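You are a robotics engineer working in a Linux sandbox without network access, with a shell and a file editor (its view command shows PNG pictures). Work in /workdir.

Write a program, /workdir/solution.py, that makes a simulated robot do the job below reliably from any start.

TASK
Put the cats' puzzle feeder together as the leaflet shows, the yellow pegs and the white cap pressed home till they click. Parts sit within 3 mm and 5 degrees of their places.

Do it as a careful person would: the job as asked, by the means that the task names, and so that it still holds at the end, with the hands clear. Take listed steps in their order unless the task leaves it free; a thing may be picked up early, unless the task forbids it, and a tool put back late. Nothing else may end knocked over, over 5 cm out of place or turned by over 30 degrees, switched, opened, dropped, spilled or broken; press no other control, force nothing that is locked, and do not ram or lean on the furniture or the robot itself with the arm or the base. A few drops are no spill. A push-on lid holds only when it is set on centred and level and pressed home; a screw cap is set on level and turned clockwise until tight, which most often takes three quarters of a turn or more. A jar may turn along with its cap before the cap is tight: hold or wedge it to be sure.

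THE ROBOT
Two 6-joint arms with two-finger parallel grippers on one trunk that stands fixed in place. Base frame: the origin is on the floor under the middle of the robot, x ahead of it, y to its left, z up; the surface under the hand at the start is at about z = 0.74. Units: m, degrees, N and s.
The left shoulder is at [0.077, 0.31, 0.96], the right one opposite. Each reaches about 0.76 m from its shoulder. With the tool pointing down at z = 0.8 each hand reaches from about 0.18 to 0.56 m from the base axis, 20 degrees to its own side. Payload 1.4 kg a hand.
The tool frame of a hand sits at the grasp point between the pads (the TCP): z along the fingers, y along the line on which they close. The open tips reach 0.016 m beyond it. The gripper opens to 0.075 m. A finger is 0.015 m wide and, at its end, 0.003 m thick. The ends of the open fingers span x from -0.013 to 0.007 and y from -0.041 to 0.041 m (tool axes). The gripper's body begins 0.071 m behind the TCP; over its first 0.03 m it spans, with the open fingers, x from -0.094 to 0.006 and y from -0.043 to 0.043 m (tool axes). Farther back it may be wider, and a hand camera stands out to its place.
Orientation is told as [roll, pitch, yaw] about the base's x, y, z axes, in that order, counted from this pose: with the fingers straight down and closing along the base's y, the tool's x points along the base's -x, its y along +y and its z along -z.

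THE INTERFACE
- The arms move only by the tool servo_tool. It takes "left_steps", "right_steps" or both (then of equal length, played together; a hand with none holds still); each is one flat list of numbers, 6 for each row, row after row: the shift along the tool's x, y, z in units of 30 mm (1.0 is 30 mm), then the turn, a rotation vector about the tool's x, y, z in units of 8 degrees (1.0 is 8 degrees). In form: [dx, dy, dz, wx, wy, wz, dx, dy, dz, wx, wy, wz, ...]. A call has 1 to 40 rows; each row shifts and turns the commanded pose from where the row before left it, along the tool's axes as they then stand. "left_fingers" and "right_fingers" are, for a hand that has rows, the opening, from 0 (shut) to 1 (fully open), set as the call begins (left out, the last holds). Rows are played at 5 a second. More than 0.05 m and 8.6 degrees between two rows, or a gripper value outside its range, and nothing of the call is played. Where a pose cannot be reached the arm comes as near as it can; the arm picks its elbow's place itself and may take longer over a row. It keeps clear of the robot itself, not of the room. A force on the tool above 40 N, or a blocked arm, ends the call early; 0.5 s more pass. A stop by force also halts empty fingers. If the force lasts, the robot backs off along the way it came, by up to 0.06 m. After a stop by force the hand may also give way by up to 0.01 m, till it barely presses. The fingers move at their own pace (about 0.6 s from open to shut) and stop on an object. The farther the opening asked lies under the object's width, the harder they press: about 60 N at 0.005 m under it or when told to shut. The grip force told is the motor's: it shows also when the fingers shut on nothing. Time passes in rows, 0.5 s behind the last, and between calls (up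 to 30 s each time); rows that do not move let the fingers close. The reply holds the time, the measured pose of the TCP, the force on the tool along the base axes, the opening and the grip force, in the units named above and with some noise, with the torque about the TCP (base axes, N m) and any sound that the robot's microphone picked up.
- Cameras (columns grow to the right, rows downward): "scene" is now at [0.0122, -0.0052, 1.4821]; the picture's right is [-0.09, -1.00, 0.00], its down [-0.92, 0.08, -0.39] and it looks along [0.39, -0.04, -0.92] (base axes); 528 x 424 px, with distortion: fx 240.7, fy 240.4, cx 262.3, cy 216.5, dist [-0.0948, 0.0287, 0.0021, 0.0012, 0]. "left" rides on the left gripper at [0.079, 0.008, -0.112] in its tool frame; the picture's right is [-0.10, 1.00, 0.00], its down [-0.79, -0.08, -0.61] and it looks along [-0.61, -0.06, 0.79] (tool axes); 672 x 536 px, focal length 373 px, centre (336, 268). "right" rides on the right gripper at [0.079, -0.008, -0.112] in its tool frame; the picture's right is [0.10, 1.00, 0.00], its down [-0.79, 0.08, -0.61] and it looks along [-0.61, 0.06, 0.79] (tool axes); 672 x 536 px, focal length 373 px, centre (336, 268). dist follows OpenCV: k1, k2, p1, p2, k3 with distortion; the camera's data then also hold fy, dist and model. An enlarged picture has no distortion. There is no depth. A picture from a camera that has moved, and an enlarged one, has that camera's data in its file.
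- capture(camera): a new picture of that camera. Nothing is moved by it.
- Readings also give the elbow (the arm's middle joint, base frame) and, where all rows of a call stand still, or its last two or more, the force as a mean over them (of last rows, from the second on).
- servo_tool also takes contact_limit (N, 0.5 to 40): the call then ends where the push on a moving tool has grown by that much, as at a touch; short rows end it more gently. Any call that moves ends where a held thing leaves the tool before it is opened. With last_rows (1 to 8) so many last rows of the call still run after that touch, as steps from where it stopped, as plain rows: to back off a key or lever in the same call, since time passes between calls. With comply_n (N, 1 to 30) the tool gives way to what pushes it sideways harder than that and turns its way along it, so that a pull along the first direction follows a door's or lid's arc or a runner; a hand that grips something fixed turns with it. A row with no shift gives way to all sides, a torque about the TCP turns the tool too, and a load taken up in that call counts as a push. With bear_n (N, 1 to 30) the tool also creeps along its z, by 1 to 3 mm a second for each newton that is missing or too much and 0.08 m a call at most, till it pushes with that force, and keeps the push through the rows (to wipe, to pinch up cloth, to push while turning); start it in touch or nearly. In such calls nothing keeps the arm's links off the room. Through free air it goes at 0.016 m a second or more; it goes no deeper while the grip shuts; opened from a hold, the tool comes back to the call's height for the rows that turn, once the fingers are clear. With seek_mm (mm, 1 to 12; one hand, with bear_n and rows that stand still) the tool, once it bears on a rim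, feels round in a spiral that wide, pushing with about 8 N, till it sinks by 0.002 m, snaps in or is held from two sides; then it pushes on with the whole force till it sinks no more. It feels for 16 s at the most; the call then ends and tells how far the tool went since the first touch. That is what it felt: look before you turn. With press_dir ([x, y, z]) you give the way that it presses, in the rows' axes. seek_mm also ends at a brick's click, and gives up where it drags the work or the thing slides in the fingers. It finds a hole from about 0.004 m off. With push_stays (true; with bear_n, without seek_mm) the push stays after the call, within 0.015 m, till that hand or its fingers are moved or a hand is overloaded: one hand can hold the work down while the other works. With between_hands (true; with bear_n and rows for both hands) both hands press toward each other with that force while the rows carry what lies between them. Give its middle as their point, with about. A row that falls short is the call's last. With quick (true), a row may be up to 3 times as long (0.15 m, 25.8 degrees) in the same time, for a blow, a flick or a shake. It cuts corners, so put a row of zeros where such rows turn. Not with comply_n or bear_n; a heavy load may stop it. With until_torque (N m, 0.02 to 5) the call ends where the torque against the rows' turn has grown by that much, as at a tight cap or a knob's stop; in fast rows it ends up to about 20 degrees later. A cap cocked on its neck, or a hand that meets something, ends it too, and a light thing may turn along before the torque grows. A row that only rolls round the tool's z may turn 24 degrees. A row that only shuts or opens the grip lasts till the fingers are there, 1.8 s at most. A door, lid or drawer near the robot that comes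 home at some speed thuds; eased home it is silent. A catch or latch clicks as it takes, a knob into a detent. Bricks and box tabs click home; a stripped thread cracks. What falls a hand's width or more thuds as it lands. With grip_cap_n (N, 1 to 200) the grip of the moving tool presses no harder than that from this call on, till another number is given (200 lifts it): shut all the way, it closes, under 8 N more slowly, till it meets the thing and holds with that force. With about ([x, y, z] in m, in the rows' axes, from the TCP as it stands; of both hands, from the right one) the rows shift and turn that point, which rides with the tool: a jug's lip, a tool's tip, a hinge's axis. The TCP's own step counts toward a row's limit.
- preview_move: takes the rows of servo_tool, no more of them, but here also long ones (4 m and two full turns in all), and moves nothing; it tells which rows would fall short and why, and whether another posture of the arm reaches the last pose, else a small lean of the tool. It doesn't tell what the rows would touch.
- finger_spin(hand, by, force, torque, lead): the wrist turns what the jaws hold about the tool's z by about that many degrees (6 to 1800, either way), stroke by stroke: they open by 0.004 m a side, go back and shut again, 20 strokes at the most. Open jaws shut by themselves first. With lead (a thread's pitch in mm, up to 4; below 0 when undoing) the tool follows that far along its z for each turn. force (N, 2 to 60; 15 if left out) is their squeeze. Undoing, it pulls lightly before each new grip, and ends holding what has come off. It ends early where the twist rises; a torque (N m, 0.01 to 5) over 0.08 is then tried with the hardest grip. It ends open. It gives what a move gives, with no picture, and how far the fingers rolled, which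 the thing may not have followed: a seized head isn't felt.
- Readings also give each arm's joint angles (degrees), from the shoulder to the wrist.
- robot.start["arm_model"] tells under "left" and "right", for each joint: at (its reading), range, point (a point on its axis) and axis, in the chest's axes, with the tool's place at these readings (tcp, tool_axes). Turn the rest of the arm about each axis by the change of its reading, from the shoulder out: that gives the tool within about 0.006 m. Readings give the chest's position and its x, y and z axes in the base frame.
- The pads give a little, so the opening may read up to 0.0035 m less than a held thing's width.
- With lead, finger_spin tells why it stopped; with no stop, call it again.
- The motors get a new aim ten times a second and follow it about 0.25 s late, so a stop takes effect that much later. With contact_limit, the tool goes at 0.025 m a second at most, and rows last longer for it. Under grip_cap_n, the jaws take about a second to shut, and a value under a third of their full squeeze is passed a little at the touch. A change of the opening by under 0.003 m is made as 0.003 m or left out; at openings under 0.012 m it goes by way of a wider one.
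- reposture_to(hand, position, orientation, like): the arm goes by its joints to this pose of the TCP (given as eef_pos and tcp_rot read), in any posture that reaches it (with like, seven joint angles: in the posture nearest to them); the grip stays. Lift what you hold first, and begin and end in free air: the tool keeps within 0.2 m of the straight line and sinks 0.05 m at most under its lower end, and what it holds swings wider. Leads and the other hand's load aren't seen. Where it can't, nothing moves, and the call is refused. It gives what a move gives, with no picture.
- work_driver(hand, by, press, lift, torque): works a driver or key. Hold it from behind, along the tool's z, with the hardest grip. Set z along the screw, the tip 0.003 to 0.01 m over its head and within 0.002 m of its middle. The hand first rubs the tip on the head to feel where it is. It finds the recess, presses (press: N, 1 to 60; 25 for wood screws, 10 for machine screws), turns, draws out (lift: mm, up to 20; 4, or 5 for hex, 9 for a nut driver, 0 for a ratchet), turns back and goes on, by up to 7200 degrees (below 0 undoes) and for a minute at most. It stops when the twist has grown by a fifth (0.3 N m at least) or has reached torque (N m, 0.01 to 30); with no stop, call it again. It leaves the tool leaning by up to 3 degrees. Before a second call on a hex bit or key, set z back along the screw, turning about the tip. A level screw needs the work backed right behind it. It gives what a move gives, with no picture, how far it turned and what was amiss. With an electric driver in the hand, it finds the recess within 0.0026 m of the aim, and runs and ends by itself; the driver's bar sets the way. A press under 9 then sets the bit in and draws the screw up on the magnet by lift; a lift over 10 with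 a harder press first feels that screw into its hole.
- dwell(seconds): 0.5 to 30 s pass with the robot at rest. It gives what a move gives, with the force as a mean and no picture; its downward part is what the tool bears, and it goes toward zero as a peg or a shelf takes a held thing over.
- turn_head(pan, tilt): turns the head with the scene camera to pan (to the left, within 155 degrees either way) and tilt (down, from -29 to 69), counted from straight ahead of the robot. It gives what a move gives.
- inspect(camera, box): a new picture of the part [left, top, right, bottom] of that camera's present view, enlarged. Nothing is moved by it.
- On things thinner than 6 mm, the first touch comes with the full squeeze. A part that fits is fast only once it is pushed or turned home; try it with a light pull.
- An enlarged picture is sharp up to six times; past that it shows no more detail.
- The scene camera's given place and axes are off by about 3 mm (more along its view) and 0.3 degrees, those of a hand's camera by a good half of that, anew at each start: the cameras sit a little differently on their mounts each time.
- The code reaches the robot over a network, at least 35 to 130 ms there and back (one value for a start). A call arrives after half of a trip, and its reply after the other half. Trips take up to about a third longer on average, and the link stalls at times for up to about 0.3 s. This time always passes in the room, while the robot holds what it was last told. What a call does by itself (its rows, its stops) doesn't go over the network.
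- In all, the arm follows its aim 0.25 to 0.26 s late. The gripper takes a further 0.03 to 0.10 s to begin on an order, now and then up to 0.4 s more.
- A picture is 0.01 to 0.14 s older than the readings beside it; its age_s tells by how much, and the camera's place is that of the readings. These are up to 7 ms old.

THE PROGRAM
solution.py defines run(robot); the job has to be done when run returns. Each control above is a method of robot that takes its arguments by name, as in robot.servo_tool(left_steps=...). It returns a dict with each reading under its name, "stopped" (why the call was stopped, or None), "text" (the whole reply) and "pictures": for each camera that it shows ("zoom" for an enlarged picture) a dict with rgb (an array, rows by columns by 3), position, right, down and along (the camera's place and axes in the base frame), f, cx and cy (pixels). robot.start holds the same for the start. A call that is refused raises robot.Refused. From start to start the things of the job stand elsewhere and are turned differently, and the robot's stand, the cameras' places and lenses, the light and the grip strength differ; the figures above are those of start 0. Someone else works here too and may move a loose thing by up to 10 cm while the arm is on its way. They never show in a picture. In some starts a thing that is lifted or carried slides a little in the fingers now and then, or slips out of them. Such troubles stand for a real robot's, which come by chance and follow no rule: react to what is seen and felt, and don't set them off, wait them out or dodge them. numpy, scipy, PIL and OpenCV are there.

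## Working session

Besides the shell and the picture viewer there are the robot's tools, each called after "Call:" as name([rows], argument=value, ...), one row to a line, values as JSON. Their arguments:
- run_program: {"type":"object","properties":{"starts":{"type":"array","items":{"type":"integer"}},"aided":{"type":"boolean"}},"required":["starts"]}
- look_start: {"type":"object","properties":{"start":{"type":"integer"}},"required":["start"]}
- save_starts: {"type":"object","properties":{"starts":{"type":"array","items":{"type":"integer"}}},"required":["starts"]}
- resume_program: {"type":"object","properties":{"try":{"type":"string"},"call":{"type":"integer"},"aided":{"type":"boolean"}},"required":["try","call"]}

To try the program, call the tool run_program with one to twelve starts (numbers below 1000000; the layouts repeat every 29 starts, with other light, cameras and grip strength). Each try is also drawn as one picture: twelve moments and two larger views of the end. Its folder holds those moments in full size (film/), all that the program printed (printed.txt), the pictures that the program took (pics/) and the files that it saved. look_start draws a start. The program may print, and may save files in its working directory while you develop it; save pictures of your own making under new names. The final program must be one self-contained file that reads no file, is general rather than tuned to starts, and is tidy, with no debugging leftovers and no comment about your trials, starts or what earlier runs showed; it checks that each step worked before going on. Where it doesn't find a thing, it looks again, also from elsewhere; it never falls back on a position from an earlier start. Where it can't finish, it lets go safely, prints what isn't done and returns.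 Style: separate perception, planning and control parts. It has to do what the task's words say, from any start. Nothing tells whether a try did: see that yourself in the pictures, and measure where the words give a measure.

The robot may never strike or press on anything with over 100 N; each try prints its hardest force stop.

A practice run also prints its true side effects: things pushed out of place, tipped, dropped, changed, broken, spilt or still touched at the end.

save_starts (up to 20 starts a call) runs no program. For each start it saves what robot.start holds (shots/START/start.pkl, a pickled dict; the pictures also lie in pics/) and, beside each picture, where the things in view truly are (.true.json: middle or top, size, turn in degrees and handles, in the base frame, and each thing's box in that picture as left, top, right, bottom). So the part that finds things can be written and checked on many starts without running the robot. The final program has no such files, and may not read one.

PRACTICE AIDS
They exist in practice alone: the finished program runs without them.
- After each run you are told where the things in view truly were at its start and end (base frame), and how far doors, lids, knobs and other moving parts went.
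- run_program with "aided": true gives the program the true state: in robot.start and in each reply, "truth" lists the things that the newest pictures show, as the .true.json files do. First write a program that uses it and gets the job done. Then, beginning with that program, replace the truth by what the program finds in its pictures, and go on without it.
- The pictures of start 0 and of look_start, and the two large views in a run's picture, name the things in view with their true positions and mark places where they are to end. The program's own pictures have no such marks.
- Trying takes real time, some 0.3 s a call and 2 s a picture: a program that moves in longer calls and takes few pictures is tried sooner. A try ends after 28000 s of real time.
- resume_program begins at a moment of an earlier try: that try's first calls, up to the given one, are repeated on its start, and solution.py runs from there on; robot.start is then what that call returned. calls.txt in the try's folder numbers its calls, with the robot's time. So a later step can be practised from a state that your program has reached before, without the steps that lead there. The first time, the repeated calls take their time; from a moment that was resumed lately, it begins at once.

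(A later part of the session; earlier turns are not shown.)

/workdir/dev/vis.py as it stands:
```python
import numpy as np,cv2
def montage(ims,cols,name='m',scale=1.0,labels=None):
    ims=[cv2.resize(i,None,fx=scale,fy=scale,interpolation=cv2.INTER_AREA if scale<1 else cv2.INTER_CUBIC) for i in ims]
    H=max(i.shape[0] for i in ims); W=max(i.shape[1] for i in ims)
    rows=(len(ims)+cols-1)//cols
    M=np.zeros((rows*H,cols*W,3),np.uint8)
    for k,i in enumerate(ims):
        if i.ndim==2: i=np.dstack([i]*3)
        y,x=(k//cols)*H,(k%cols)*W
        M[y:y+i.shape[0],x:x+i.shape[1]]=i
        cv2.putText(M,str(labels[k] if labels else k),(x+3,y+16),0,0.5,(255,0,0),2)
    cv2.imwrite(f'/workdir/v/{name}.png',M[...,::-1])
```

```bash
cd /workdir && sed -n 1,385p src/h_control.py
```

```text
# ======================================================================================================================
# Control: the head and the arms
# ======================================================================================================================

class Setback(Exception):
    """A step didn't work."""


class Stopped(Setback):
    """The robot ended a move early."""


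class Head:
    """The scene camera."""
    TILT = 57
    FIELD = box_corners((0.19, -0.66, TABLE), (SHELVES, 0.66, TABLE + 0.06))

    def __init__(self, robot):
        self.robot, self.pan, self.tiles, self.correction = robot, None, [], np.eye(4)

    def turn_to(self, pan):
        """Turns the head, and lays out the tiles that cover the table in its picture."""
        self.robot.turn_head(pan=pan, tilt=self.TILT)
        picture = self.robot.capture(camera="scene")["pictures"]["scene"]
        lens = np.array([[picture["f"], 0, picture["cx"]], [0, picture.get("fy", picture["f"]), picture["cy"]], Z])
        pixels = cv2.projectPoints(apply(inverse(camera_pose(picture)), self.FIELD), np.zeros(3), np.zeros(3), lens,
                                   np.array(picture.get("dist", np.zeros(5))))[0][:, 0]
        size = np.array(picture["rgb"].shape[1::-1])
        low, high = np.maximum(pixels.min(0), 2), np.minimum(pixels.max(0), size - 2)
        step = (high - low) / (4, 2)
        self.tiles = [np.int32([*(low + step * cell - 2), *(low + step * cell + step + 2)]).tolist()
                      for cell in itertools.product(range(4), range(2))]
        self.pan = pan

    def overview(self, pan=0):
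        if pan != self.pan:
            self.turn_to(pan)
        picture = stitch([self.robot.inspect(camera="scene", box=box)["pictures"]["zoom"] for box in self.tiles])
        camera = camera_pose(picture) @ self.correction
        gains = white_balance(View.of(picture, camera))
        return without_glare(View.of(picture, camera, gains), gains[0])


class Arm:
    """One arm. It is moved by the true poses of its tool, and looks through its hand's camera."""

    def __init__(self, robot, side):
        self.robot, self.side, self.model = robot, side, ArmModel(side)
        self.take_in(robot.start)
        picture = robot.start["pictures"][side]
        self.given_mount = self.mount = inverse(self.read) @ camera_pose(picture)
        self.lens, self.gains = View.of(picture, self.mount), np.ones(3)
        self.held = None  # the part in the fingers, in the tool's frame
        self.clicked = False  # whether a click was heard since the last grip

    def take_in(self, reply):
        roll, pitch, yaw = reply[self.side + "_tcp_rot"]
        self.read = pose(rot(Z, yaw) @ rot(Y, pitch) @ rot(X, roll) @ DOWN, reply[self.side + "_eef_pos"])
        self.width = reply[self.side + "_grip_width"]

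    def listen(self, reply):
        self.clicked |= "snap" in reply["text"]
        return reply

    @property
    def tool(self):
        return self.model.true(self.read)

    @property
    def eye(self):
        return (self.tool @ self.mount)[:3, 3]

    @property
    def load(self):
        """The held part, in the base frame."""
        return self.held.within(self.tool)

    def play(self, poses, width=None, **options):
        """Moves the tool by the steps between read poses."""
        steps = inverse(poses[:-1]) @ poses[1:]
        rows = np.c_[steps[:, :3, 3] / 0.03, np.degrees(rotvec_of(steps[:, :3, :3])) / 8]
        if width is not None:
            options[self.side + "_fingers"] = float(np.clip(width / OPEN, 0, 1))
        for first in range(0, len(rows), 40):
            options[self.side + "_steps"] = rows[first:first + 40].ravel().tolist()
            reply = self.listen(self.robot.servo_tool(**options))
            self.take_in(reply)
            if self.held and self.width < 0.0015:
                lost, self.held = self.held, None
                raise Setback(f"the {lost.kind.name} slipped out")
            if reply["stopped"]:
                raise Stopped(f"the {self.side} arm was stopped: {reply['stopped']}")

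    def stay(self, rows, width=None, **options):
        self.play(np.array([self.read] * (rows + 1)), width, **options)

    def go(self, goal, step=0.02, width=None):
        """Moves in a straight line; slowly, and with a pause at the end, where the arm is nearly stretched."""
        read = self.model.read(goal)
        if elbow_angle(self.side, read) < LEAST_ELBOW:
            raise Setback(f"the {self.side} arm doesn't reach that far")
        if elbow_angle(self.side, read) > STEADY_ELBOW:
            return self.play(blend(self.read, read, step), width)
        return self.play(np.concatenate([blend(self.read, read, min(step, 0.006)), [read] * 5]), width)

    def shift(self, offset, step=0.01):
        self.go(shifted(self.tool, offset), step)

    def rise(self, height, direction=Z):
        """Draws back by that much, and inward as far as the reach asks for. After a push, it takes several goes."""
        inward = -unit(from_shoulder(self.side, self.tool[:3, 3]))
        goals = shifted(self.tool, height * direction + np.outer(np.arange(0, 0.05, 0.002), inward))
        goal = goals[np.argmax(elbow_angle(self.side, self.model.read(goals)) > LEAST_ELBOW + 4)]
        for _ in range(3):
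            if (goal - self.tool)[:3, 3] @ direction > 0.01:
                self.go(goal, 0.012)

    def close_in(self, offset):
        """A step down that makes up for most of a small error aside; all of it would overshoot."""
        self.shift(offset * (0.7, 0.7, 1), 0.007)

    def reach(self, goal, way):
        """The last of the way to a grip. The joints' friction holds the tool back, so it aims a little farther."""
        self.shift((goal - self.tool)[:3, 3] + 0.002 * way, 0.005)
        if (goal - self.tool)[:3, 3] @ way > 0.0005:
            self.shift((goal - self.tool)[:3, 3] + 0.001 * way, 0.005)

    def swing(self, goal, width=None):
        way = joint_way(self.side, self.read, self.model.read(goal))
        pause = 8 * int(elbow_angle(self.side, way[-1]) < STEADY_ELBOW)
        self.play(np.concatenate([way, way[-1:].repeat(pause, 0)]), width)

    def travel(self, goal, relief, width=None):
        """Goes up as far as needed, across, and down to the goal."""
        points = hand_points(max(self.width, width or 0))[::2]
        if self.held:
            points = np.vstack([points, self.held.skin()[::5]])
        first, last = clear_stations(self.model, np.array([self.tool, goal]), relief, points)
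        if gap(self.tool, first)[0] > 0.004:
            self.go(first, 0.03)
        self.swing(last, width)
        if gap(last, goal)[0] > 0.004:
            self.go(goal, 0.03)

    @property
    def parking(self):
        """The pose beside the table in which the arm is out of the way and out of the head's view."""
        return self.model.true(forward(np.array([70 * SIDE[self.side], 0, 95, 75, 0, 0]), self.side))

    @property
    def standby(self):
        """The pose over the arm's end of the table in which the head can see the board."""
        point = np.array([0.3, 0.43 * SIDE[self.side], 0.93])
        return pose(facing(self.side, point, 5, 0), point)

    def grip(self, width):
        """Shuts the fingers on something of about that width; a thin wall that is curved holds them farther apart."""
        self.clicked = False
        self.stay(3, 0.0, grip_cap_n=200)
        if not max(width - 0.0045, 0.0015) < self.width < max(width + 0.004, 0.012):
            raise Setback(f"the {self.side} fingers shut to {self.width:.4f} m instead of {width:.4f} m")

    def let_go(self):
        """Opens the fingers a little; in a gap less far, so that they don't jam in it."""
        self.held, wanted = None, min(self.width + RELEASE, OPEN)
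        self.stay(2, wanted)
        if self.width < wanted - 0.0015:
            log('  HEMMED', wanted * 1000, self.width * 1000)  #dbg
            self.stay(2, self.width - 0.005)

    def lower_and_let_go(self):
        """Lowers the held part straight down till it touches, and leaves it there."""
        height = max(self.load.skin()[:, 2].min() - TABLE, 0)
        with suppress(Stopped):
            self.play(raised(self.read, -np.arange(0, height + 0.006, 0.004)), contact_limit=12)
        self.let_go()
        self.rise(0.05, way_in(self.tool))

    def press(self, force, rows):
        """Bears straight down. The push builds up over some seconds, and stays."""
        self.stay(rows, bear_n=force, press_dir=(-self.tool[2, :3]).tolist())

    def ease(self):
        """Ends a push: a stop at a touch brings the soft arm's aim back to where the tool is."""
        with suppress(Stopped):
            self.play(raised(self.read, -0.0036 * np.arange(7)), contact_limit=0.5)

    def press_till_click(self, force, shoves=0):
        """Pushes straight down, step by step up to a force. Shoves after that are harder, but also push outward."""
        aims = pushing_aim(self.read, self.side, np.linspace(0, force, 13))
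        before = self.tool  #dbg
        with suppress(Stopped):
            for first, last in ((0, 7), (7, 10), (10, 12)):
                if not self.clicked:
                    self.play(aims[first:last + 1])
                    log('  ff', force * last / 12, self.clicked, _tw(before, self.tool), _FORCE[self.side])  #dbg
            for _ in range(shoves):
                if not self.clicked:
                    self.play(raised(self.read, -0.006 * np.arange(3)))
                    log('  shove', self.clicked, _tw(before, self.tool), _FORCE[self.side])  #dbg
        self.ease()
        log('  after', self.clicked, _tw(before, self.tool), _FORCE[self.side], 'r', reach_to(self.side, self.tool[:3, 3]))  #dbg

    def picture(self, point, radius):
        """A picture of the hand's camera, enlarged round a point if one is given."""
        if point is None:
            return self.listen(self.robot.capture(camera=self.side))["pictures"][self.side]
        point = apply(inverse(self.tool), point)
        half = np.clip(radius * self.lens.scale(point), 50, 260) * np.array([1.25, 1])
        middle = np.clip(self.lens.project(point), half, self.lens.size - half)
        box = np.int32([*(middle - half), *(middle + half)]).tolist()
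        return self.listen(self.robot.inspect(camera=self.side, box=box))["pictures"]["zoom"]

    def look(self, point=None, radius=0.0):
        """A view, taken once the arm has come to rest, and the pixels in it that the hand hides."""
        for _ in range(4):
            before, picture = self.read, self.picture(point, radius)
            self.read = camera_pose(picture) @ inverse(self.given_mount)
            if gap(before, self.read)[0] > 0.005: log('  moving', _tw(before, self.read), 'age', picture.get('age_s'))  #dbg
            if gap(before, self.read)[0] < 0.001:
                break
        view = View.of(picture, self.tool @ self.mount, self.gains)
        return view, hand_mask(view, self.tool, self.width + 0.0015 * bool(self.held))

    def calibrate_camera(self):
        """Finds the camera's colour cast and its true place on the hand, by looking at the fingers over the table."""
        for y in (0.27, 0.33, 0.21):
            self.swing(pose(rot(Z, 20 * SIDE[self.side]) @ rot(Y, -5) @ DOWN, (0.22, y * SIDE[self.side], 0.93)), OPEN)
            self.gains = np.ones(3)
            view, _ = self.look()
            self.gains = white_balance(view)
            offset = find_fingers(replace(view, rgb=view.rgb * np.float32(self.gains), camera=self.mount), self.width)
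            if offset is not None:
                self.mount = shifted(self.mount, -offset)
                return

    def find_board(self, scene, board, slack):
        """Looks at the board near where it is expected, and learns from it how far off the arm is.

        slack scales how far the board itself may be from there. Returns the board's pose.
        """
        view, hidden = self.look()
        parts = [p for p in scene.loose if view.local(p.position)[2] > 0.05] + ([self.load] if self.held else [])
        hidden |= view.cover([piece for part in parts for piece in part.pieces()], 5)
        tool, origin = self.tool, board[:3, 3]
        astray = spread_of((0.002 * slack, 0.002 * slack, 0.0004), (0.1, 0.1, 0.5 * slack))
        spread = self.model.spread(self.read, origin) + astray
        seen, remaining, share = spot_board(view, board, scene.seated, hidden, spread)
        surprise = twist_between(board, seen)
        if share < 0.45:
            raise Setback(f"the {self.side} hand doesn't see the board where it was")
        if surprise @ np.linalg.solve(spread, surprise) < 40:
            self.model.learn(self.read, board, seen, spread, remaining)
        return self.tool @ inverse(tool) @ seen

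    def find_part(self, part, spread, loose):
        """Looks for a part near where it is expected."""
        view, hidden = self.look(part.position, part.kind.radius + 0.03)
        hidden |= view.cover(self.load.pieces() if self.held else [], 6)
        seen = spot_part(view, part, hidden, spread, loose)
        if seen.score < 0.5:
            raise Setback(f"the {self.side} hand doesn't see the {part.kind.name} where it was")
        return seen

    def learn_from(self, part, seen):
        """Learns how far off the arm is from a part that the head and the hand both saw clearly. Returns it as seen."""
        tool, expected, found = self.tool, pose(position=part.position), pose(position=seen.position)
        spread = self.model.spread(self.read, part.position) + spread_of(0.003, 45)
        surprise = twist_between(expected, found)
        clear = seen.score > 0.87 and turn_apart(part.kind, seen.pose, part.pose) < 8
        log('  learn', clear, surprise[:3], 'sigma', np.sqrt(np.diag(spread))[:3], 'chi', surprise @ np.linalg.solve(spread, surprise))  #dbg
        if clear and surprise @ np.linalg.solve(spread, surprise) < 20:
            self.model.learn(self.read, expected, found, spread, 0 * spread)
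        return seen.within(self.tool @ inverse(tool))

    def check_part(self, part, spread, cover=()):
        """Measures a part that has just been seen or placed; cover is what else hides it."""
        view, hidden = self.look(part.position, part.kind.radius + 0.012)
        return polish(view, part, hidden | view.cover(cover, 12), spread, (0.005, 0.003, 0.002, 0.001, 0.0006))

    def check_held(self, slack):
        """Measures how the held part sits in the fingers."""
        view, hidden = self.look(self.load.position, self.held.kind.radius + 0.012)
        self.held = spot_held(view, self.tool, self.held, hidden, slack)


# ======================================================================================================================
# Control: the steps of the job
# ======================================================================================================================

LOOKING_HEIGHT = 0.045  # from how far above its grip a hand first looks at a thing


def grasp(arm, pick, scene):
    """Grips a loose part. If it lies otherwise than planned for, returns it as it is seen and leaves it."""
    part = pick.part
    arm.travel(raised(pick.tool, LOOKING_HEIGHT), Relief.of(scene), pick.opening)
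    seen = arm.learn_from(part, arm.find_part(part, spread_of((0.008, 0.008, 0.003), 6), loose=True))
    moved = np.linalg.norm(seen.position - part.position) > 0.024
    if moved or turn_apart(part.kind, seen.pose, part.pose) > 14:
        return scene.corrected(part, seen, moved)
    ground, motion = Relief(scene.supports(), []), motion_onto(part, seen)
    goal = motion @ ground.landed(pick.tool, pick.opening)
    up, aside = way_in(goal), -pick.scoop * goal[:3, 1]
    # Where a finger stands on the ground, the hand has to follow it down as it closes.
    grounded = ground.room(pick.tool, paired(TIP_POINTS, pick.opening)) < 0.003 * abs(goal[2, 1])
    arm.go(shifted(goal, 0.024 * up + aside))
    closer = arm.check_part(seen, spread_of((0.003, 0.003, 0.002), 2))
    if closer.score < 0.35:
        raise Setback(f"the {part.kind.name} has moved")
    goal = shifted(goal, closer.position - seen.position)
    if lower_finger(part, goal).any():  # landing aslant, it would skid into the part and set it rolling
        for height in (0.012, 0.006):
            arm.close_in(goal[:3, 3] + 0.003 * up + (height - 0.003) * Z - arm.tool[:3, 3])
            log('  near', (arm.tool - goal)[:3, 3])  #dbg
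        arm.press(5, 6)
        log('  down', (arm.tool - goal)[:3, 3])  #dbg
        arm.stay(3, 0.0, grip_cap_n=6)
        log('  slow', arm.width * 1000, (arm.tool - goal)[:3, 3])  #dbg
    else:
        arm.close_in(goal[:3, 3] + 0.010 * up + aside - arm.tool[:3, 3])
        arm.reach(goal, -up)
        if (arm.tool - goal)[:3, 3] @ up > 0.007:
            raise Setback(f"the fingers have landed on something beside the {part.kind.name}")
        if grounded:
            arm.press(5, 4)
    arm.grip(pick.grip.width)
    arm.held = gripped(closer, arm.tool, pick.grip)
    if grounded:
        arm.ease()
    return None


def put_down(arm, move, relief):
    arm.travel(raised(move.tool, 0.03), relief)
    arm.go(raised(move.tool, 0.002), 0.01)
    arm.press(2, 3)
    arm.ease()
    arm.let_go()
    arm.rise(0.05, way_in(arm.tool))


def take_over(taker, giver, grip):
    """Grips the part that the other hand offers."""
    offered = giver.load
    taker.go(backed(offered.pose @ grip.tool, 0.05))
    seen = taker.find_part(offered, spread_of(0.007, 3), loose=False)
    goal = motion_onto(offered, seen) @ offered.pose @ grip.tool
    taker.go(backed(goal, 0.024))
    fingers = [apply(motion_onto(offered, seen) @ giver.tool, piece) for piece in hand_pieces(giver.width)]
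    closer = taker.check_part(seen, spread_of(0.003, 2), fingers)
    goal = shifted(goal, closer.position - seen.position)
    taker.go(backed(goal, 0.008), 0.008)
    taker.reach(goal, goal[:3, 2])
    opening, held = taker.width, gripped(closer, taker.tool, grip)
    try:
        taker.grip(grip.width)
    except Setback:  # a little too far in, the fingers shut on those of the other hand
        taker.stay(2, opening)
        taker.go(backed(taker.tool, 0.006), 0.005)
        taker.grip(grip.width)
    taker.held = held


def hand_over(giver, taker, move, relief):
    """Passes the held part on. Each hand comes in from its own side, and the one that ends empty leaves."""
    taking = move.taking
    waiting = backed(move.tool @ taking.tool, 0.045)
    giver.travel(shifted(move.tool, 0.07 * SIDE[giver.side] * Y), relief)
    taker.travel(shifted(waiting, 0.06 * SIDE[taker.side] * Y), relief, taking.opening)
    giver.go(move.tool)
    giver.check_held(1)
    try:
        take_over(taker, giver, taking.grip)
    finally:
        empty = giver if taker.held else taker
        empty.let_go()
        empty.go(backed(empty.tool, 0.05), 0.015)
        empty.shift(0.08 * SIDE[empty.side] * Y, 0.03)
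        empty.travel(empty.parking, relief)
    taker.check_held(1.5)


class Insertion:
    """Brings a held part to its seat: it lands it, sees whether it is over its opening, and only then presses."""
```

```bash
cd /workdir && sed -n 385,720p src/h_control.py
```

```text
    """Brings a held part to its seat: it lands it, sees whether it is over its opening, and only then presses."""
    ATTEMPTS = 8

    def __init__(self, arm, planner, seat):
        self.arm, self.planner, self.scene, self.seat, self.kind = arm, planner, planner.scene, seat, seat.kind
        self.board, self.least_depth = self.scene.board, min(self.kind.depth - 0.0035, 0.014)
        self.bias = np.zeros(3)  # makes up for how the arm lands
        self.probe = np.zeros(3)  # where the opening isn't found as measured, it is felt for round about
        self.probes = itertools.cycle([self.probe, self.probe, *ring(0.002, 0, 5)])

    @property
    def goal(self):
        return self.seat.within(shifted(self.board, self.probe))

    @property
    def depth(self):
        """How far the part's foot is in."""
        return self.goal.entry[2] - self.arm.load.foot[2]

    def measure_part(self, slack):
        if self.seat.sunk > 0:
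            self.arm.held.sunk = min(self.depth, self.seat.sunk)
        self.arm.check_held(slack)

    def measure(self, slack):
        self.measure_part(slack)
        if self.kind is CAP:  # the spinner tells best where the axle is
            expected = next(seat for seat in SEATS if seat.kind is SPINNER).within(self.board)
            seen = self.arm.find_part(expected, spread_of(0.005, (0.7, 0.7, 8)), loose=True)
            self.board = shifted(self.board, seen.position - expected.position)
        else:
            self.board = self.arm.find_board(self.scene, self.board, slack)
        if gap(self.board, self.scene.board)[0] > 0.02:
            raise Setback("the board has moved")

    def hover(self):
        """Brings the part high over its seat. Tells whether it still sits in the fingers as it did."""
        arm, before = self.arm, self.arm.held
        move = self.planner.seating(arm.side, arm.held, arm.width)
        if not move:
            raise Setback(f"the {self.kind.name} can't be seated as it is held")
        arm.travel(raised(move.tool, self.kind.depth + 0.048), self.planner.relief)
        self.measure(1)
        return turn_apart(self.kind, before.pose, arm.held.pose) < 10

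    def land(self):
        """Lines the part up, and comes down in one steady descent till it touches or is in."""
        arm = self.arm
        for _ in range(3):
            seated = motion_onto(arm.load, self.goal) @ arm.tool
            arm.go(shifted(seated, (self.kind.depth + 0.017) * Z + self.bias), 0.015)
            self.measure(0.5)
            if turn_apart(self.kind, arm.load.pose, self.goal.pose) < 3.5:
                break
        for height in (0.007, -0.002):
            arm.close_in(self.goal.entry + self.bias + height * Z - arm.load.foot)
        arm.press(4, 3 if self.kind.clicks else 5)

    def slide_home(self):
        """Presses down a part that has a loose fit. If it catches on the rim, it is nudged toward the middle."""
        arm = self.arm
        for _ in range(3):
            arm.press(8, 4 + int(self.kind.depth / 0.003))
            arm.ease()
            self.measure(0.5)
            log('  slid', self.arm.load.foot - self.goal.entry)  #dbg
            if not 0.003 < self.depth < self.least_depth:
                break
            arm.shift(0.0025 * unit((self.goal.entry - arm.load.foot) * (1, 1, 0)) + 0.001 * Z, 0.002)
        return self.depth > self.least_depth

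    def press_home(self):
        """Presses the landed part down, and tells whether it went in."""
        arm = self.arm
        if not self.kind.clicks:
            return self.slide_home()
        arm.press_till_click(20)
        for force, shoves in ((26, 4), (16, 7)):
            if not arm.clicked:
                self.measure_part(0.5)
                log('  depth', self.depth * 1000)  #dbg
                if self.depth < self.kind.depth - 0.007:
                    return False
                arm.press_till_click(force, shoves)
        return True

    def settle(self):
        """Presses the landed part home if it stands over its opening; else notes by how much it missed and lifts it."""
        arm = self.arm
        self.measure(0.5)
        foot, entry = arm.load.foot, self.goal.entry
        miss = landing_miss(foot, entry, arm.eye)
        log('landed', self.kind.name, 'foot-entry', foot - entry, 'miss', miss, 'tilt', angle_between(arm.load.pose[:3, 2], self.board[:3, 2]))  #dbg
        aside = np.linalg.norm([miss[:2], (foot - entry)[:2]], axis=1)
        if (arm.clicked or self.depth > 0.003 or aside.min() < self.kind.capture + 0.0005) and self.press_home():
            return True
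        error = [miss[:2], (foot - entry)[:2]][int(self.depth > 0.003 and not self.kind.clicks)]
        self.bias[:2] -= 0.6 * error * min(1, 0.003 / np.linalg.norm(error))
        if self.depth < 0.001:
            self.probe = next(self.probes)
        arm.rise(0.04 + self.depth)
        return False

    def bring_home(self, landed):
        if landed and self.settle():
            return
        for _ in range(self.ATTEMPTS):
            if self.hover():
                self.land()
                if self.settle():
                    return
        raise Setback(f"the {self.kind.name} doesn't go in")

    def check_seated(self):
        with_part = replace(self.scene, seated=self.scene.seated + [self.seat])
        self.board = self.arm.find_board(with_part, self.board, 1)
        seen = self.arm.check_part(self.goal, spread_of(0.003, 3))
        log('finish', self.kind.name, seen.position - self.goal.position, seen.score)  #dbg
        if seen.score < 0.4 or np.linalg.norm(seen.position - self.goal.position) > 0.005:
            raise Setback(f"the {self.kind.name} doesn't sit right")

    def carry_out(self, landed=False):
        """A part that is to click counts as seated by its click alone; any other by how it is seen to sit."""
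        arm = self.arm
        try:
            self.bring_home(landed)
        except Setback:
            if not arm.clicked:
                raise
        if arm.clicked:
            self.scene.seated.append(self.seat)
        arm.let_go()
        arm.rise(0.045)
        if not self.kind.clicks:
            self.check_seated()
            self.scene.seated.append(self.seat)
        elif not arm.clicked:
            raise Setback(f"the {self.kind.name} hasn't clicked")


def drag_board(arm, drag, scene):
    relief = Relief.of(scene)
    arm.travel(raised(drag.tool, 0.055), relief, drag.width + RELEASE)
    board = arm.find_board(scene, scene.board, 1)
    if gap(board, scene.board)[0] > 0.02:
        raise Setback("the board has moved")
    goal = board @ inverse(scene.board) @ drag.tool
    arm.go(raised(goal, 0.02))
    for height in (0.009, 0):
        arm.close_in((raised(goal, height) - arm.tool)[:3, 3])
    arm.grip(drag.width)
    arm.play(arm.model.read(drag.motions @ arm.tool))
    arm.let_go()
    arm.rise(0.05)
    scene.board = drag.motions[-1] @ scene.board


# ======================================================================================================================
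# Control: the job
# ======================================================================================================================

class Job:
    """Looks at the table, does the next thing that is due, and looks again."""
    TRIES = 11  # for each seat
    DRAGS = 6
    PANS = (0, 15, -15)
    LOOKOUTS = [(0.3, 0.55), (0.55, 0.55), (0.68, 0.35), (0.45, 0.3), (0.28, 0.2), (0.4, 0.0), (0.62, 0.05)]

    def __init__(self, robot):
        self.robot, self.head = robot, Head(robot)
        self.arms = {side: Arm(robot, side) for side in SIDE}
        self.models = {side: arm.model for side, arm in self.arms.items()}
        self.scene, self.drags, self.failed_picks = None, 0, []

    @property
    def seated(self):
        return self.scene.seated if self.scene else []

    def prepare(self):
        """Gets the arms out of the view, and calibrates the cameras and the arms on the board."""
        for arm in self.arms.values():
            arm.calibrate_camera()
            arm.swing(arm.parking)
        for pan in self.PANS:
            view = self.head.overview(pan)
            board = find_board(view, [], view.cover([]))
            if board is not None:
                self.head.correction = level_camera(view, board)
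                break
        self.look_round()
        relief = Relief.of(self.scene)
        for arm in self.arms.values():
            for spin, tilt in ((0, 10), (-50, 5), (50, 5), (0, 35)):
                tool = vantage(arm.model, relief, apply(self.scene.board, BOARD_TOP * Z), 0.15, spin, tilt)
                if tool is not None:
                    arm.travel(tool, relief)
                    with suppress(Setback):
                        arm.find_board(self.scene, self.scene.board, 0.2)
            arm.travel(arm.parking, relief)

    def look_round(self):
        """Surveys the table; if the board or the next part isn't found, also with the head turned aside."""
        scene = None
        for pan in self.PANS:
            scene = survey(self.head.overview(pan), self.seated) or scene
            if scene and (not scene.due() or scene.parts(scene.due()[0].kind)):
                break
        if not scene:
            raise Setback("the board isn't to be seen")
        self.scene = scene

    def search(self, kind):
        """Looks for a part that the head doesn't see with the hands' cameras, from place to place."""
        relief = Relief.of(self.scene)
        for side, arm in self.arms.items():
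            for x, y in self.LOOKOUTS:
                tool = vantage(arm.model, relief, np.array([x, y * SIDE[side], TABLE]), 0.17)
                if tool is not None:
                    arm.travel(tool, relief, OPEN)
                    view, hidden = arm.look()
                    self.scene.loose += [p for p in find_loose(view, self.scene, [kind], hidden) if p.score > 0.72]
                    if self.scene.parts(kind):
                        return
            self.park(side)
        raise Setback(f"no {kind.name} is to be seen")

    def advance(self, seat):
        """Draws the board near if that is due; else takes a part to the seat, or to where that is easier from."""
        if self.drags < self.DRAGS and remoteness(self.scene.board, self.seated) > 0.025:
            drag = plan_drag(self.scene, self.models)
            if drag:
                self.drags += 1
                return drag_board(self.arms[drag.side], drag, self.scene)
        if not self.scene.parts(seat.kind):
            self.search(seat.kind)
        standing = self.scene.standing_in(seat)
        planner, arm = self.fetch(seat, standing)
        self.scene.loose.remove(planner.part)
        if planner.part is standing:
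            return Insertion(arm, planner, seat).carry_out(landed=True)
        arm.rise(0.045)
        arm.check_held(1.5)
        move = planner.onward(arm.side, arm.held, arm.width)
        if isinstance(move, Handover) and move:
            giver, arm = arm, self.arms[move.taking.side]
            hand_over(giver, arm, move, planner.relief)
            move = planner.seating(arm.side, arm.held, arm.width)
        if not move:
            raise Setback(f"there is no way on with the {seat.kind.name}")
        if isinstance(move, PutDown):
            return put_down(arm, move, planner.relief)
        return Insertion(arm, planner, seat).carry_out()

    def fetch(self, seat, standing):
        """Grips the part that stands in the seat, or else the one with the best way there. Returns planner and arm."""
        for _ in range(3):
            if standing:
                planner = Planner(self.scene, standing, seat, self.models)
                pick = planner.pick_to_press()
            else:
                planners = [Planner(self.scene, part, seat, self.models) for part in self.scene.parts(seat.kind)]
                planner, pick = choose_pick(planners, self.failed_picks)
            if not pick:
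                raise Setback(f"no {seat.kind.name} can be reached")
            self.park(other_side(pick.side))
            self.failed_picks.append(pick.tool)
            otherwise = grasp(self.arms[pick.side], pick, self.scene)
            self.failed_picks.pop()
            if otherwise is None:
                return planner, self.arms[pick.side]
            planner.part.pose, planner.part.sunk = otherwise.pose, otherwise.sunk
        raise Setback(f"it isn't clear how the {seat.kind.name} lies")

    def park(self, side):
        arm = self.arms[side]
        if gap(arm.tool, arm.parking)[0] > 0.05:
            arm.travel(arm.parking, Relief.of(self.scene))

    def set_aside(self, arm, seat):
        """Sets the held part down on the table, after a look at where the board is now."""
        arm.rise(0.05)
        arm.travel(arm.standby, Relief.of(self.scene))
        view = self.head.overview(0)
        board = find_board(view, self.seated, view.cover([]))
        if board is not None:
            self.scene.board = board
        arm.check_held(1.5)
        planner = Planner(self.scene, arm.load, seat, self.models)
        move = planner.put_down(arm.side, arm.held, arm.width) or planner.put_down(arm.side, arm.held, arm.width, True)
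        if move:
            put_down(arm, move, planner.relief)

    def recover(self, seat):
        """After a setback, gets the hands clear; an empty one first, and the other sets down what it holds."""
        for arm in sorted(self.arms.values(), key=lambda a: a.held is not None):
            for _ in range(3):
                with suppress(Setback, self.robot.Refused):
                    if arm.held:
                        self.set_aside(arm, seat)
                    if not arm.held and gap(arm.tool, arm.parking)[0] > 0.05:
                        arm.let_go()
                        arm.rise(0.04, way_in(arm.tool))
                        self.park(arm.side)
            if arm.held:
                arm.lower_and_let_go()
                self.park(arm.side)

    def carry_out(self):
        self.prepare()
        tries = Counter()
        while (seat := next_seat(self.scene)) and tries[seat] < self.TRIES:
            tries[seat] += 1
            try:
                self.advance(seat)
                for side in SIDE:
                    self.park(side)
            except (Setback, self.robot.Refused) as trouble:
                print("Setback:", trouble)
                self.recover(seat)
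            self.look_round()


def run(robot):
    job = Job(robot)
    try:
        job.carry_out()
    except (Setback, robot.Refused) as trouble:
        print("Stopped:", trouble)
    missing = Counter(seat.kind.name for seat in SEATS if seat not in job.seated)
    print("Not seated: " + ", ".join(f"{count} x {name}" for name, count in missing.items()) if missing else
          "The feeder is put together.")
```

```bash
cd /workdir && sed -n 398,424p runs/052_start2915/log.txt | cut -c1-220; echo; grep -n -B6 -A1 "SETBACK" runs/052_start2925/log.txt | cut -c1-200 | head -70
```

```text
629 landed peg foot-entry [0.6 -0.5 -5.0] miss [-1.4 2.3 0.0] tilt 1.02
630   ff 11.67 False [-1.0 -0.7 -6.7 | 0.2 0.3 0.1] [1, -1, 11]
631     ! ['heard: snap'] None
631   ff 16.67 True [-1.3 -0.9 -11.5 | 0.6 0.4 -0.0] [2, -2, 14]
632   eased z 64.56
632   after True [0.2 -1.3 -9.1 | 0.3 0.1 0.1] [1, 0, -1] r 0.43
633   let go z 63.89
644 SURVEY real 1165 cpu 125 sim 711 [388.6 -30.5] -178.39 seated 10 loose 3 trays 4
644 PICK peg [725.3 -502.7 747.5] t 90.41 merit -6.67 right r0.68 tilt41 spin102 lean10 m10 el42 (0, 0, -9, 0, 9, 0, 15.5, -90, 11) w16+8 scoop0
647   part peg [2.5 -0.8 -2.3] turn 1.26 score 0.98
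647   learn True [2.5 -0.8 -2.3] sigma [4.1 4.0 4.1] chi 0.89
650   check peg [-0.1 -0.8 0.6] turn 0.64 score 0.95
651     go r [0.3 -0.4 6.9 | -0.2 -0.6 0.0] w 24.40
651   near [-5.9 0.1 18.2]
652     go r [1.6 -1.1 -1.8 | 0.0 0.1 0.0] w 24.40
652   near [-1.6 -1.0 3.5]
653   press 5 6 False z 19.72
653   down [0.7 -2.6 -0.3]
654   slow 0.00 [0.5 -1.7 -8.6]
655 SETBACK the right fingers shut to 0.0000 m instead of 0.0155 m
656   let go z 17.61
657     go r [-3.1 1.2 -13.1 | 0.4 1.3 -0.1] w 15.90
667 SURVEY real 1195 cpu 130 sim 742 [388.6 -30.5] -178.39 seated 10 loose 2 trays 4
677 SURVEY real 1206 cpu 134 sim 746 [389.2 -30.5] -178.39 seated 10 loose 2 trays 4
687 SURVEY real 1219 cpu 139 sim 752 [388.3 -30.2] -178.37 seated 10 loose 2 trays 4
724 SETBACK no peg is to be seen
734 SURVEY real 1269 cpu 145 sim 801 [388.7 -30.5] -178.37 seated 10 loose 2 trays 4

453-735   board [-0.4 -0.2 -0.3 | 0.1 -0.0 0.0] share 0.50
454-735 landed spinner foot-entry [-0.2 0.3 -12.5] miss [-12.0 -5.6 0.0] tilt 0.15
455-736   press 8 17 False z 58.29
456-737   eased z 60.64
457-738   held spinner [0.0 -0.0 -0.1 | -0.0 0.0 -0.0] score 0.82
458-739   board [-0.4 0.0 0.1 | 0.1 0.0 0.1] share 0.45
459:739 SETBACK the right hand doesn't see the board where it was
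460-751   held spinner [0.4 0.0 4.5 | -0.1 -1.7 0.2] score 0.97
461-752     ! ['stopped in row 8 (right hand): the held thing left the tool; the commanded pose is now the measured one'] stopped in row 8 (right hand): the held thing left the tool; the commanded pos
462:752 SETBACK the spinner slipped out
463-753   let go z 71.42
464-763 SURVEY real 1282 cpu 114 sim 787 [389.5 -9.4] 113.08 seated 11 loose 2 trays 4
465-763 PICK spinner [320.5 -276.5 758.0] t 152.43 merit -1.30 right r0.24 tilt27 spin55 lean-14 m15 el160 (28, 0, -5, 0, 9, 0, 10, -170, 0) w4+14 scoop0
466-766   part spinner [0.8 -0.1 -1.8] turn 8.03 score 0.41
467:766 SETBACK the right hand doesn't see the spinner where it was
468-767   let go z 77.14
469-777 SURVEY real 1309 cpu 121 sim 807 [389.5 -9.4] 113.07 seated 11 loose 2 trays 4
470-777 PICK spinner [320.5 -276.4 758.0] t 152.81 merit -2.02 right r0.24 tilt49 spin92 lean43 m6 el169 (28, 0, -5, 0, 9, 0, 10, -130, 0) w4+14 scoop0
471-781   part spinner [-6.6 -11.7 -5.0] turn 30.95 score 0.21
472:781 SETBACK the right hand doesn't see the spinner where it was
473-782   let go z 76.73
474-792 SURVEY real 1331 cpu 127 sim 826 [389.5 -9.4] 113.07 seated 11 loose 2 trays 4
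475-792 PICK spinner [320.4 -275.9 757.6] t 154.74 merit -1.96 right r0.28 tilt7 spin107 lean-6 m11 el132 (28, 0, -5, 0, 9, 0, 10, -160, 0) w4+14 scoop0
476-795   part spinner [1.9 2.2 0.2] turn 52.09 score 0.47
477:795 SETBACK the right hand doesn't see the spinner where it was
478-796   let go z 89.22
479-806 SURVEY real 1353 cpu 133 sim 847 [389.5 -9.4] 113.08 seated 11 loose 2 trays 4
480-806 PICK spinner [320.7 -276.3 758.0] t 151.99 merit -2.35 right r0.24 tilt27 spin56 lean-13 m14 el161 (28, 0, -5, 0, 9, 0, 10, -170, 0) w4+14 scoop0
481-809   part spinner [-0.1 1.5 -4.4] turn 11.08 score 0.33
482:809 SETBACK the right hand doesn't see the spinner where it was
483-810   let go z 79.76
484-820 SURVEY real 1375 cpu 140 sim 866 [389.5 -9.4] 113.08 seated 11 loose 2 trays 4
485-820 PICK spinner [320.1 -275.9 757.7] t 155.36 merit -2.57 right r0.24 tilt49 spin93 lean45 m9 el166 (28, 0, -5, 0, 9, 0, 10, -130, 0) w4+14 scoop0
486-824   part spinner [-6.0 -12.0 -4.9] turn 29.67 score 0.22
487:824 SETBACK the right hand doesn't see the spinner where it was
488-825   let go z 75.71
489-835 SURVEY real 1397 cpu 145 sim 885 [389.5 -9.4] 113.07 seated 11 loose 2 trays 4
490-835 PICK spinner [320.7 -276.0 757.8] t 153.87 merit -2.77 right r0.28 tilt8 spin106 lean-7 m12 el132 (28, 0, -5, 0, 9, 0, 10, -160, 0) w4+14 scoop0
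491-838   part spinner [-2.0 2.8 -6.0] turn 52.82 score 0.59
492-838   learn False [-2.0 2.8 -6.0] sigma [6.1 4.2 3.8] chi 3.10
493-838 PICK spinner [320.2 -275.6 758.9] t 153.21 merit -0.64 right r0.24 tilt11 spin-17 lean11 m45 el130 (28, 0, -5, 0, 9, 0, 10, -160, 0) w4+14 scoop0
494-840   part spinner [2.9 -1.7 -3.0] turn 7.45 score 0.44
495:840 SETBACK the right hand doesn't see the spinner where it was
496-841   let go z 88.97
497-851 SURVEY real 1423 cpu 154 sim 910 [389.5 -9.4] 113.08 seated 11 loose 2 trays 4
498-851 PICK spinner [320.5 -276.5 758.0] t 152.48 merit -2.82 right r0.28 tilt9 spin105 lean-8 m13 el131 (28, 0, -5, 0, 9, 0, 10, -160, 0) w4+14 scoop0
499-854   part spinner [-1.7 1.3 -2.9] turn 10.69 score 0.45
500:854 SETBACK the right hand doesn't see the spinner where it was
501-855   let go z 90.51
--
524-899   board [-0.6 0.1 0.1 | 0.0 -0.0 0.0] share 0.50
525-899 landed spinner foot-entry [0.0 0.4 -12.2] miss [-11.8 -5.7 0.0] tilt 0.52
526-900   press 8 17 False z 53.72
527-901   eased z 55.95
528-902   held spinner [0.1 -0.0 -0.1 | -0.0 0.2 -0.1] score 0.81
529-903   board [-0.3 -0.1 -0.0 | 0.1 -0.1 0.1] share 0.45
530:903 SETBACK the right hand doesn't see the board where it was
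531-916   held spinner [-0.3 0.0 0.5 | 0.0 -0.2 -0.0] score 0.96
```

```bash
cd /workdir && cat dev/lk.py | head -40; python3 dev/lk.py 052_start2915 647 650; sed -n 640,660p runs/052_start2915/calls.txt | cut -c1-200
```

```text
from lib import *
from vis import *
import glob,sys,os
K={k.name:k for k in KINDS}
def rd(run,n=None):
    f=run if n is None else sorted(glob.glob(f'/workdir/runs/{run}*/L{n:04d}_*.pkl'))[0]
    d=pickle.load(open(f,'rb')); d['tag']=f.split('_')[-1][:-4]; d['file']=f
    d['view']=View(np.float32(cv2.imdecode(d['jpg'],1))/170,d['camera'],d['f'],d['centre'])
    for k,v in list(d.items()):
        if isinstance(v,tuple) and isinstance(v[0],str): d[k]=Part(K[v[1]],*v[2:]) if v[0]=='part' else cv2.imdecode(v[1],0)>0
    if 'seated' in d: d['seated']=[SEATS[i] for i in d['seated']]
    return d
def files(run,tag='*'): return sorted(glob.glob(f'/workdir/runs/{run}*/L*_{tag}.pkl'))
def dots(v,edges,hidden=None,tol=.0006):
    im=np.uint8(np.clip(v.rgb*255,0,255))
    if hidden is not None: im[hidden^(cv2.erode(np.uint8(hidden),np.ones((3,3)))>0)]=(255,0,255)
    for e in edges:
        if not len(e.points): continue
        t=max(.9,tol*v.scale(e.points.mean(0)))
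        for p,d,w in zip(v.project(e.points),e.offsets,e.weights):
            cv2.circle(im,tuple(np.int32(np.rint(p*4))),7,(0,255,0) if w>.5 and abs(d)<t else (255,0,0) if w>.5 else (0,0,255),-1,shift=2)
    return im
def scene_from(d):
    B,parts,trays,walls,table=d['scene']; return Scene(B,d['seated'],[Part(K[n],p) for n,p in parts],trays,[],walls,table,d['view'].eye)
def show(d):
    v=d['view']
    if d['tag']=='board': return dots(v,board_edges(v,d['seen'],d['seated'],.0008,d['hidden']),d['hidden'])
    if d['tag']=='survey':
        im=np.uint8(np.clip(v.rgb*255,0,255))
        if d['scene']:
            sc=scene_from(d)
            for pcs in [[p] for p in sc.supports()]+[p.pieces() for p in sc.loose]:
                for p in v.project(silhouette(v,pcs,5)[0]): cv2.circle(im,tuple(np.int32(np.clip(p,-9,9999))),1,(255,0,0),-1)
        return im[:,200:-200]
    if d['tag']=='fingers': return dots(v,[])
    return dots(v,part_edges(v,d['seen'],.0006,d['hidden']),d['hidden'])
if __name__=='__main__':
    a=[x for x in sys.argv[1:] if '=' not in x]; o=dict(x.split('=') for x in sys.argv[1:] if '=' in x)
    ims=[];lab=[];run=None
    for x in a:
640 711.1 s inspect
641 711.2 s inspect
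642 711.2 s inspect
643 711.3 s inspect
644 711.4 s inspect
645 722.1 s servo_tool
646 722.1 s inspect
647 722.2 s inspect
648 723.5 s servo_tool
649 723.6 s inspect
650 723.6 s inspect
651 725.7 s servo_tool
652 727.8 s servo_tool
653 729.6 s servo_tool
654 731.8 s servo_tool
655 733.0 s servo_tool
656 734.1 s servo_tool
657 735.5 s servo_tool
658 736.5 s servo_tool
659 741.5 s servo_tool
660 741.6 s inspect
```

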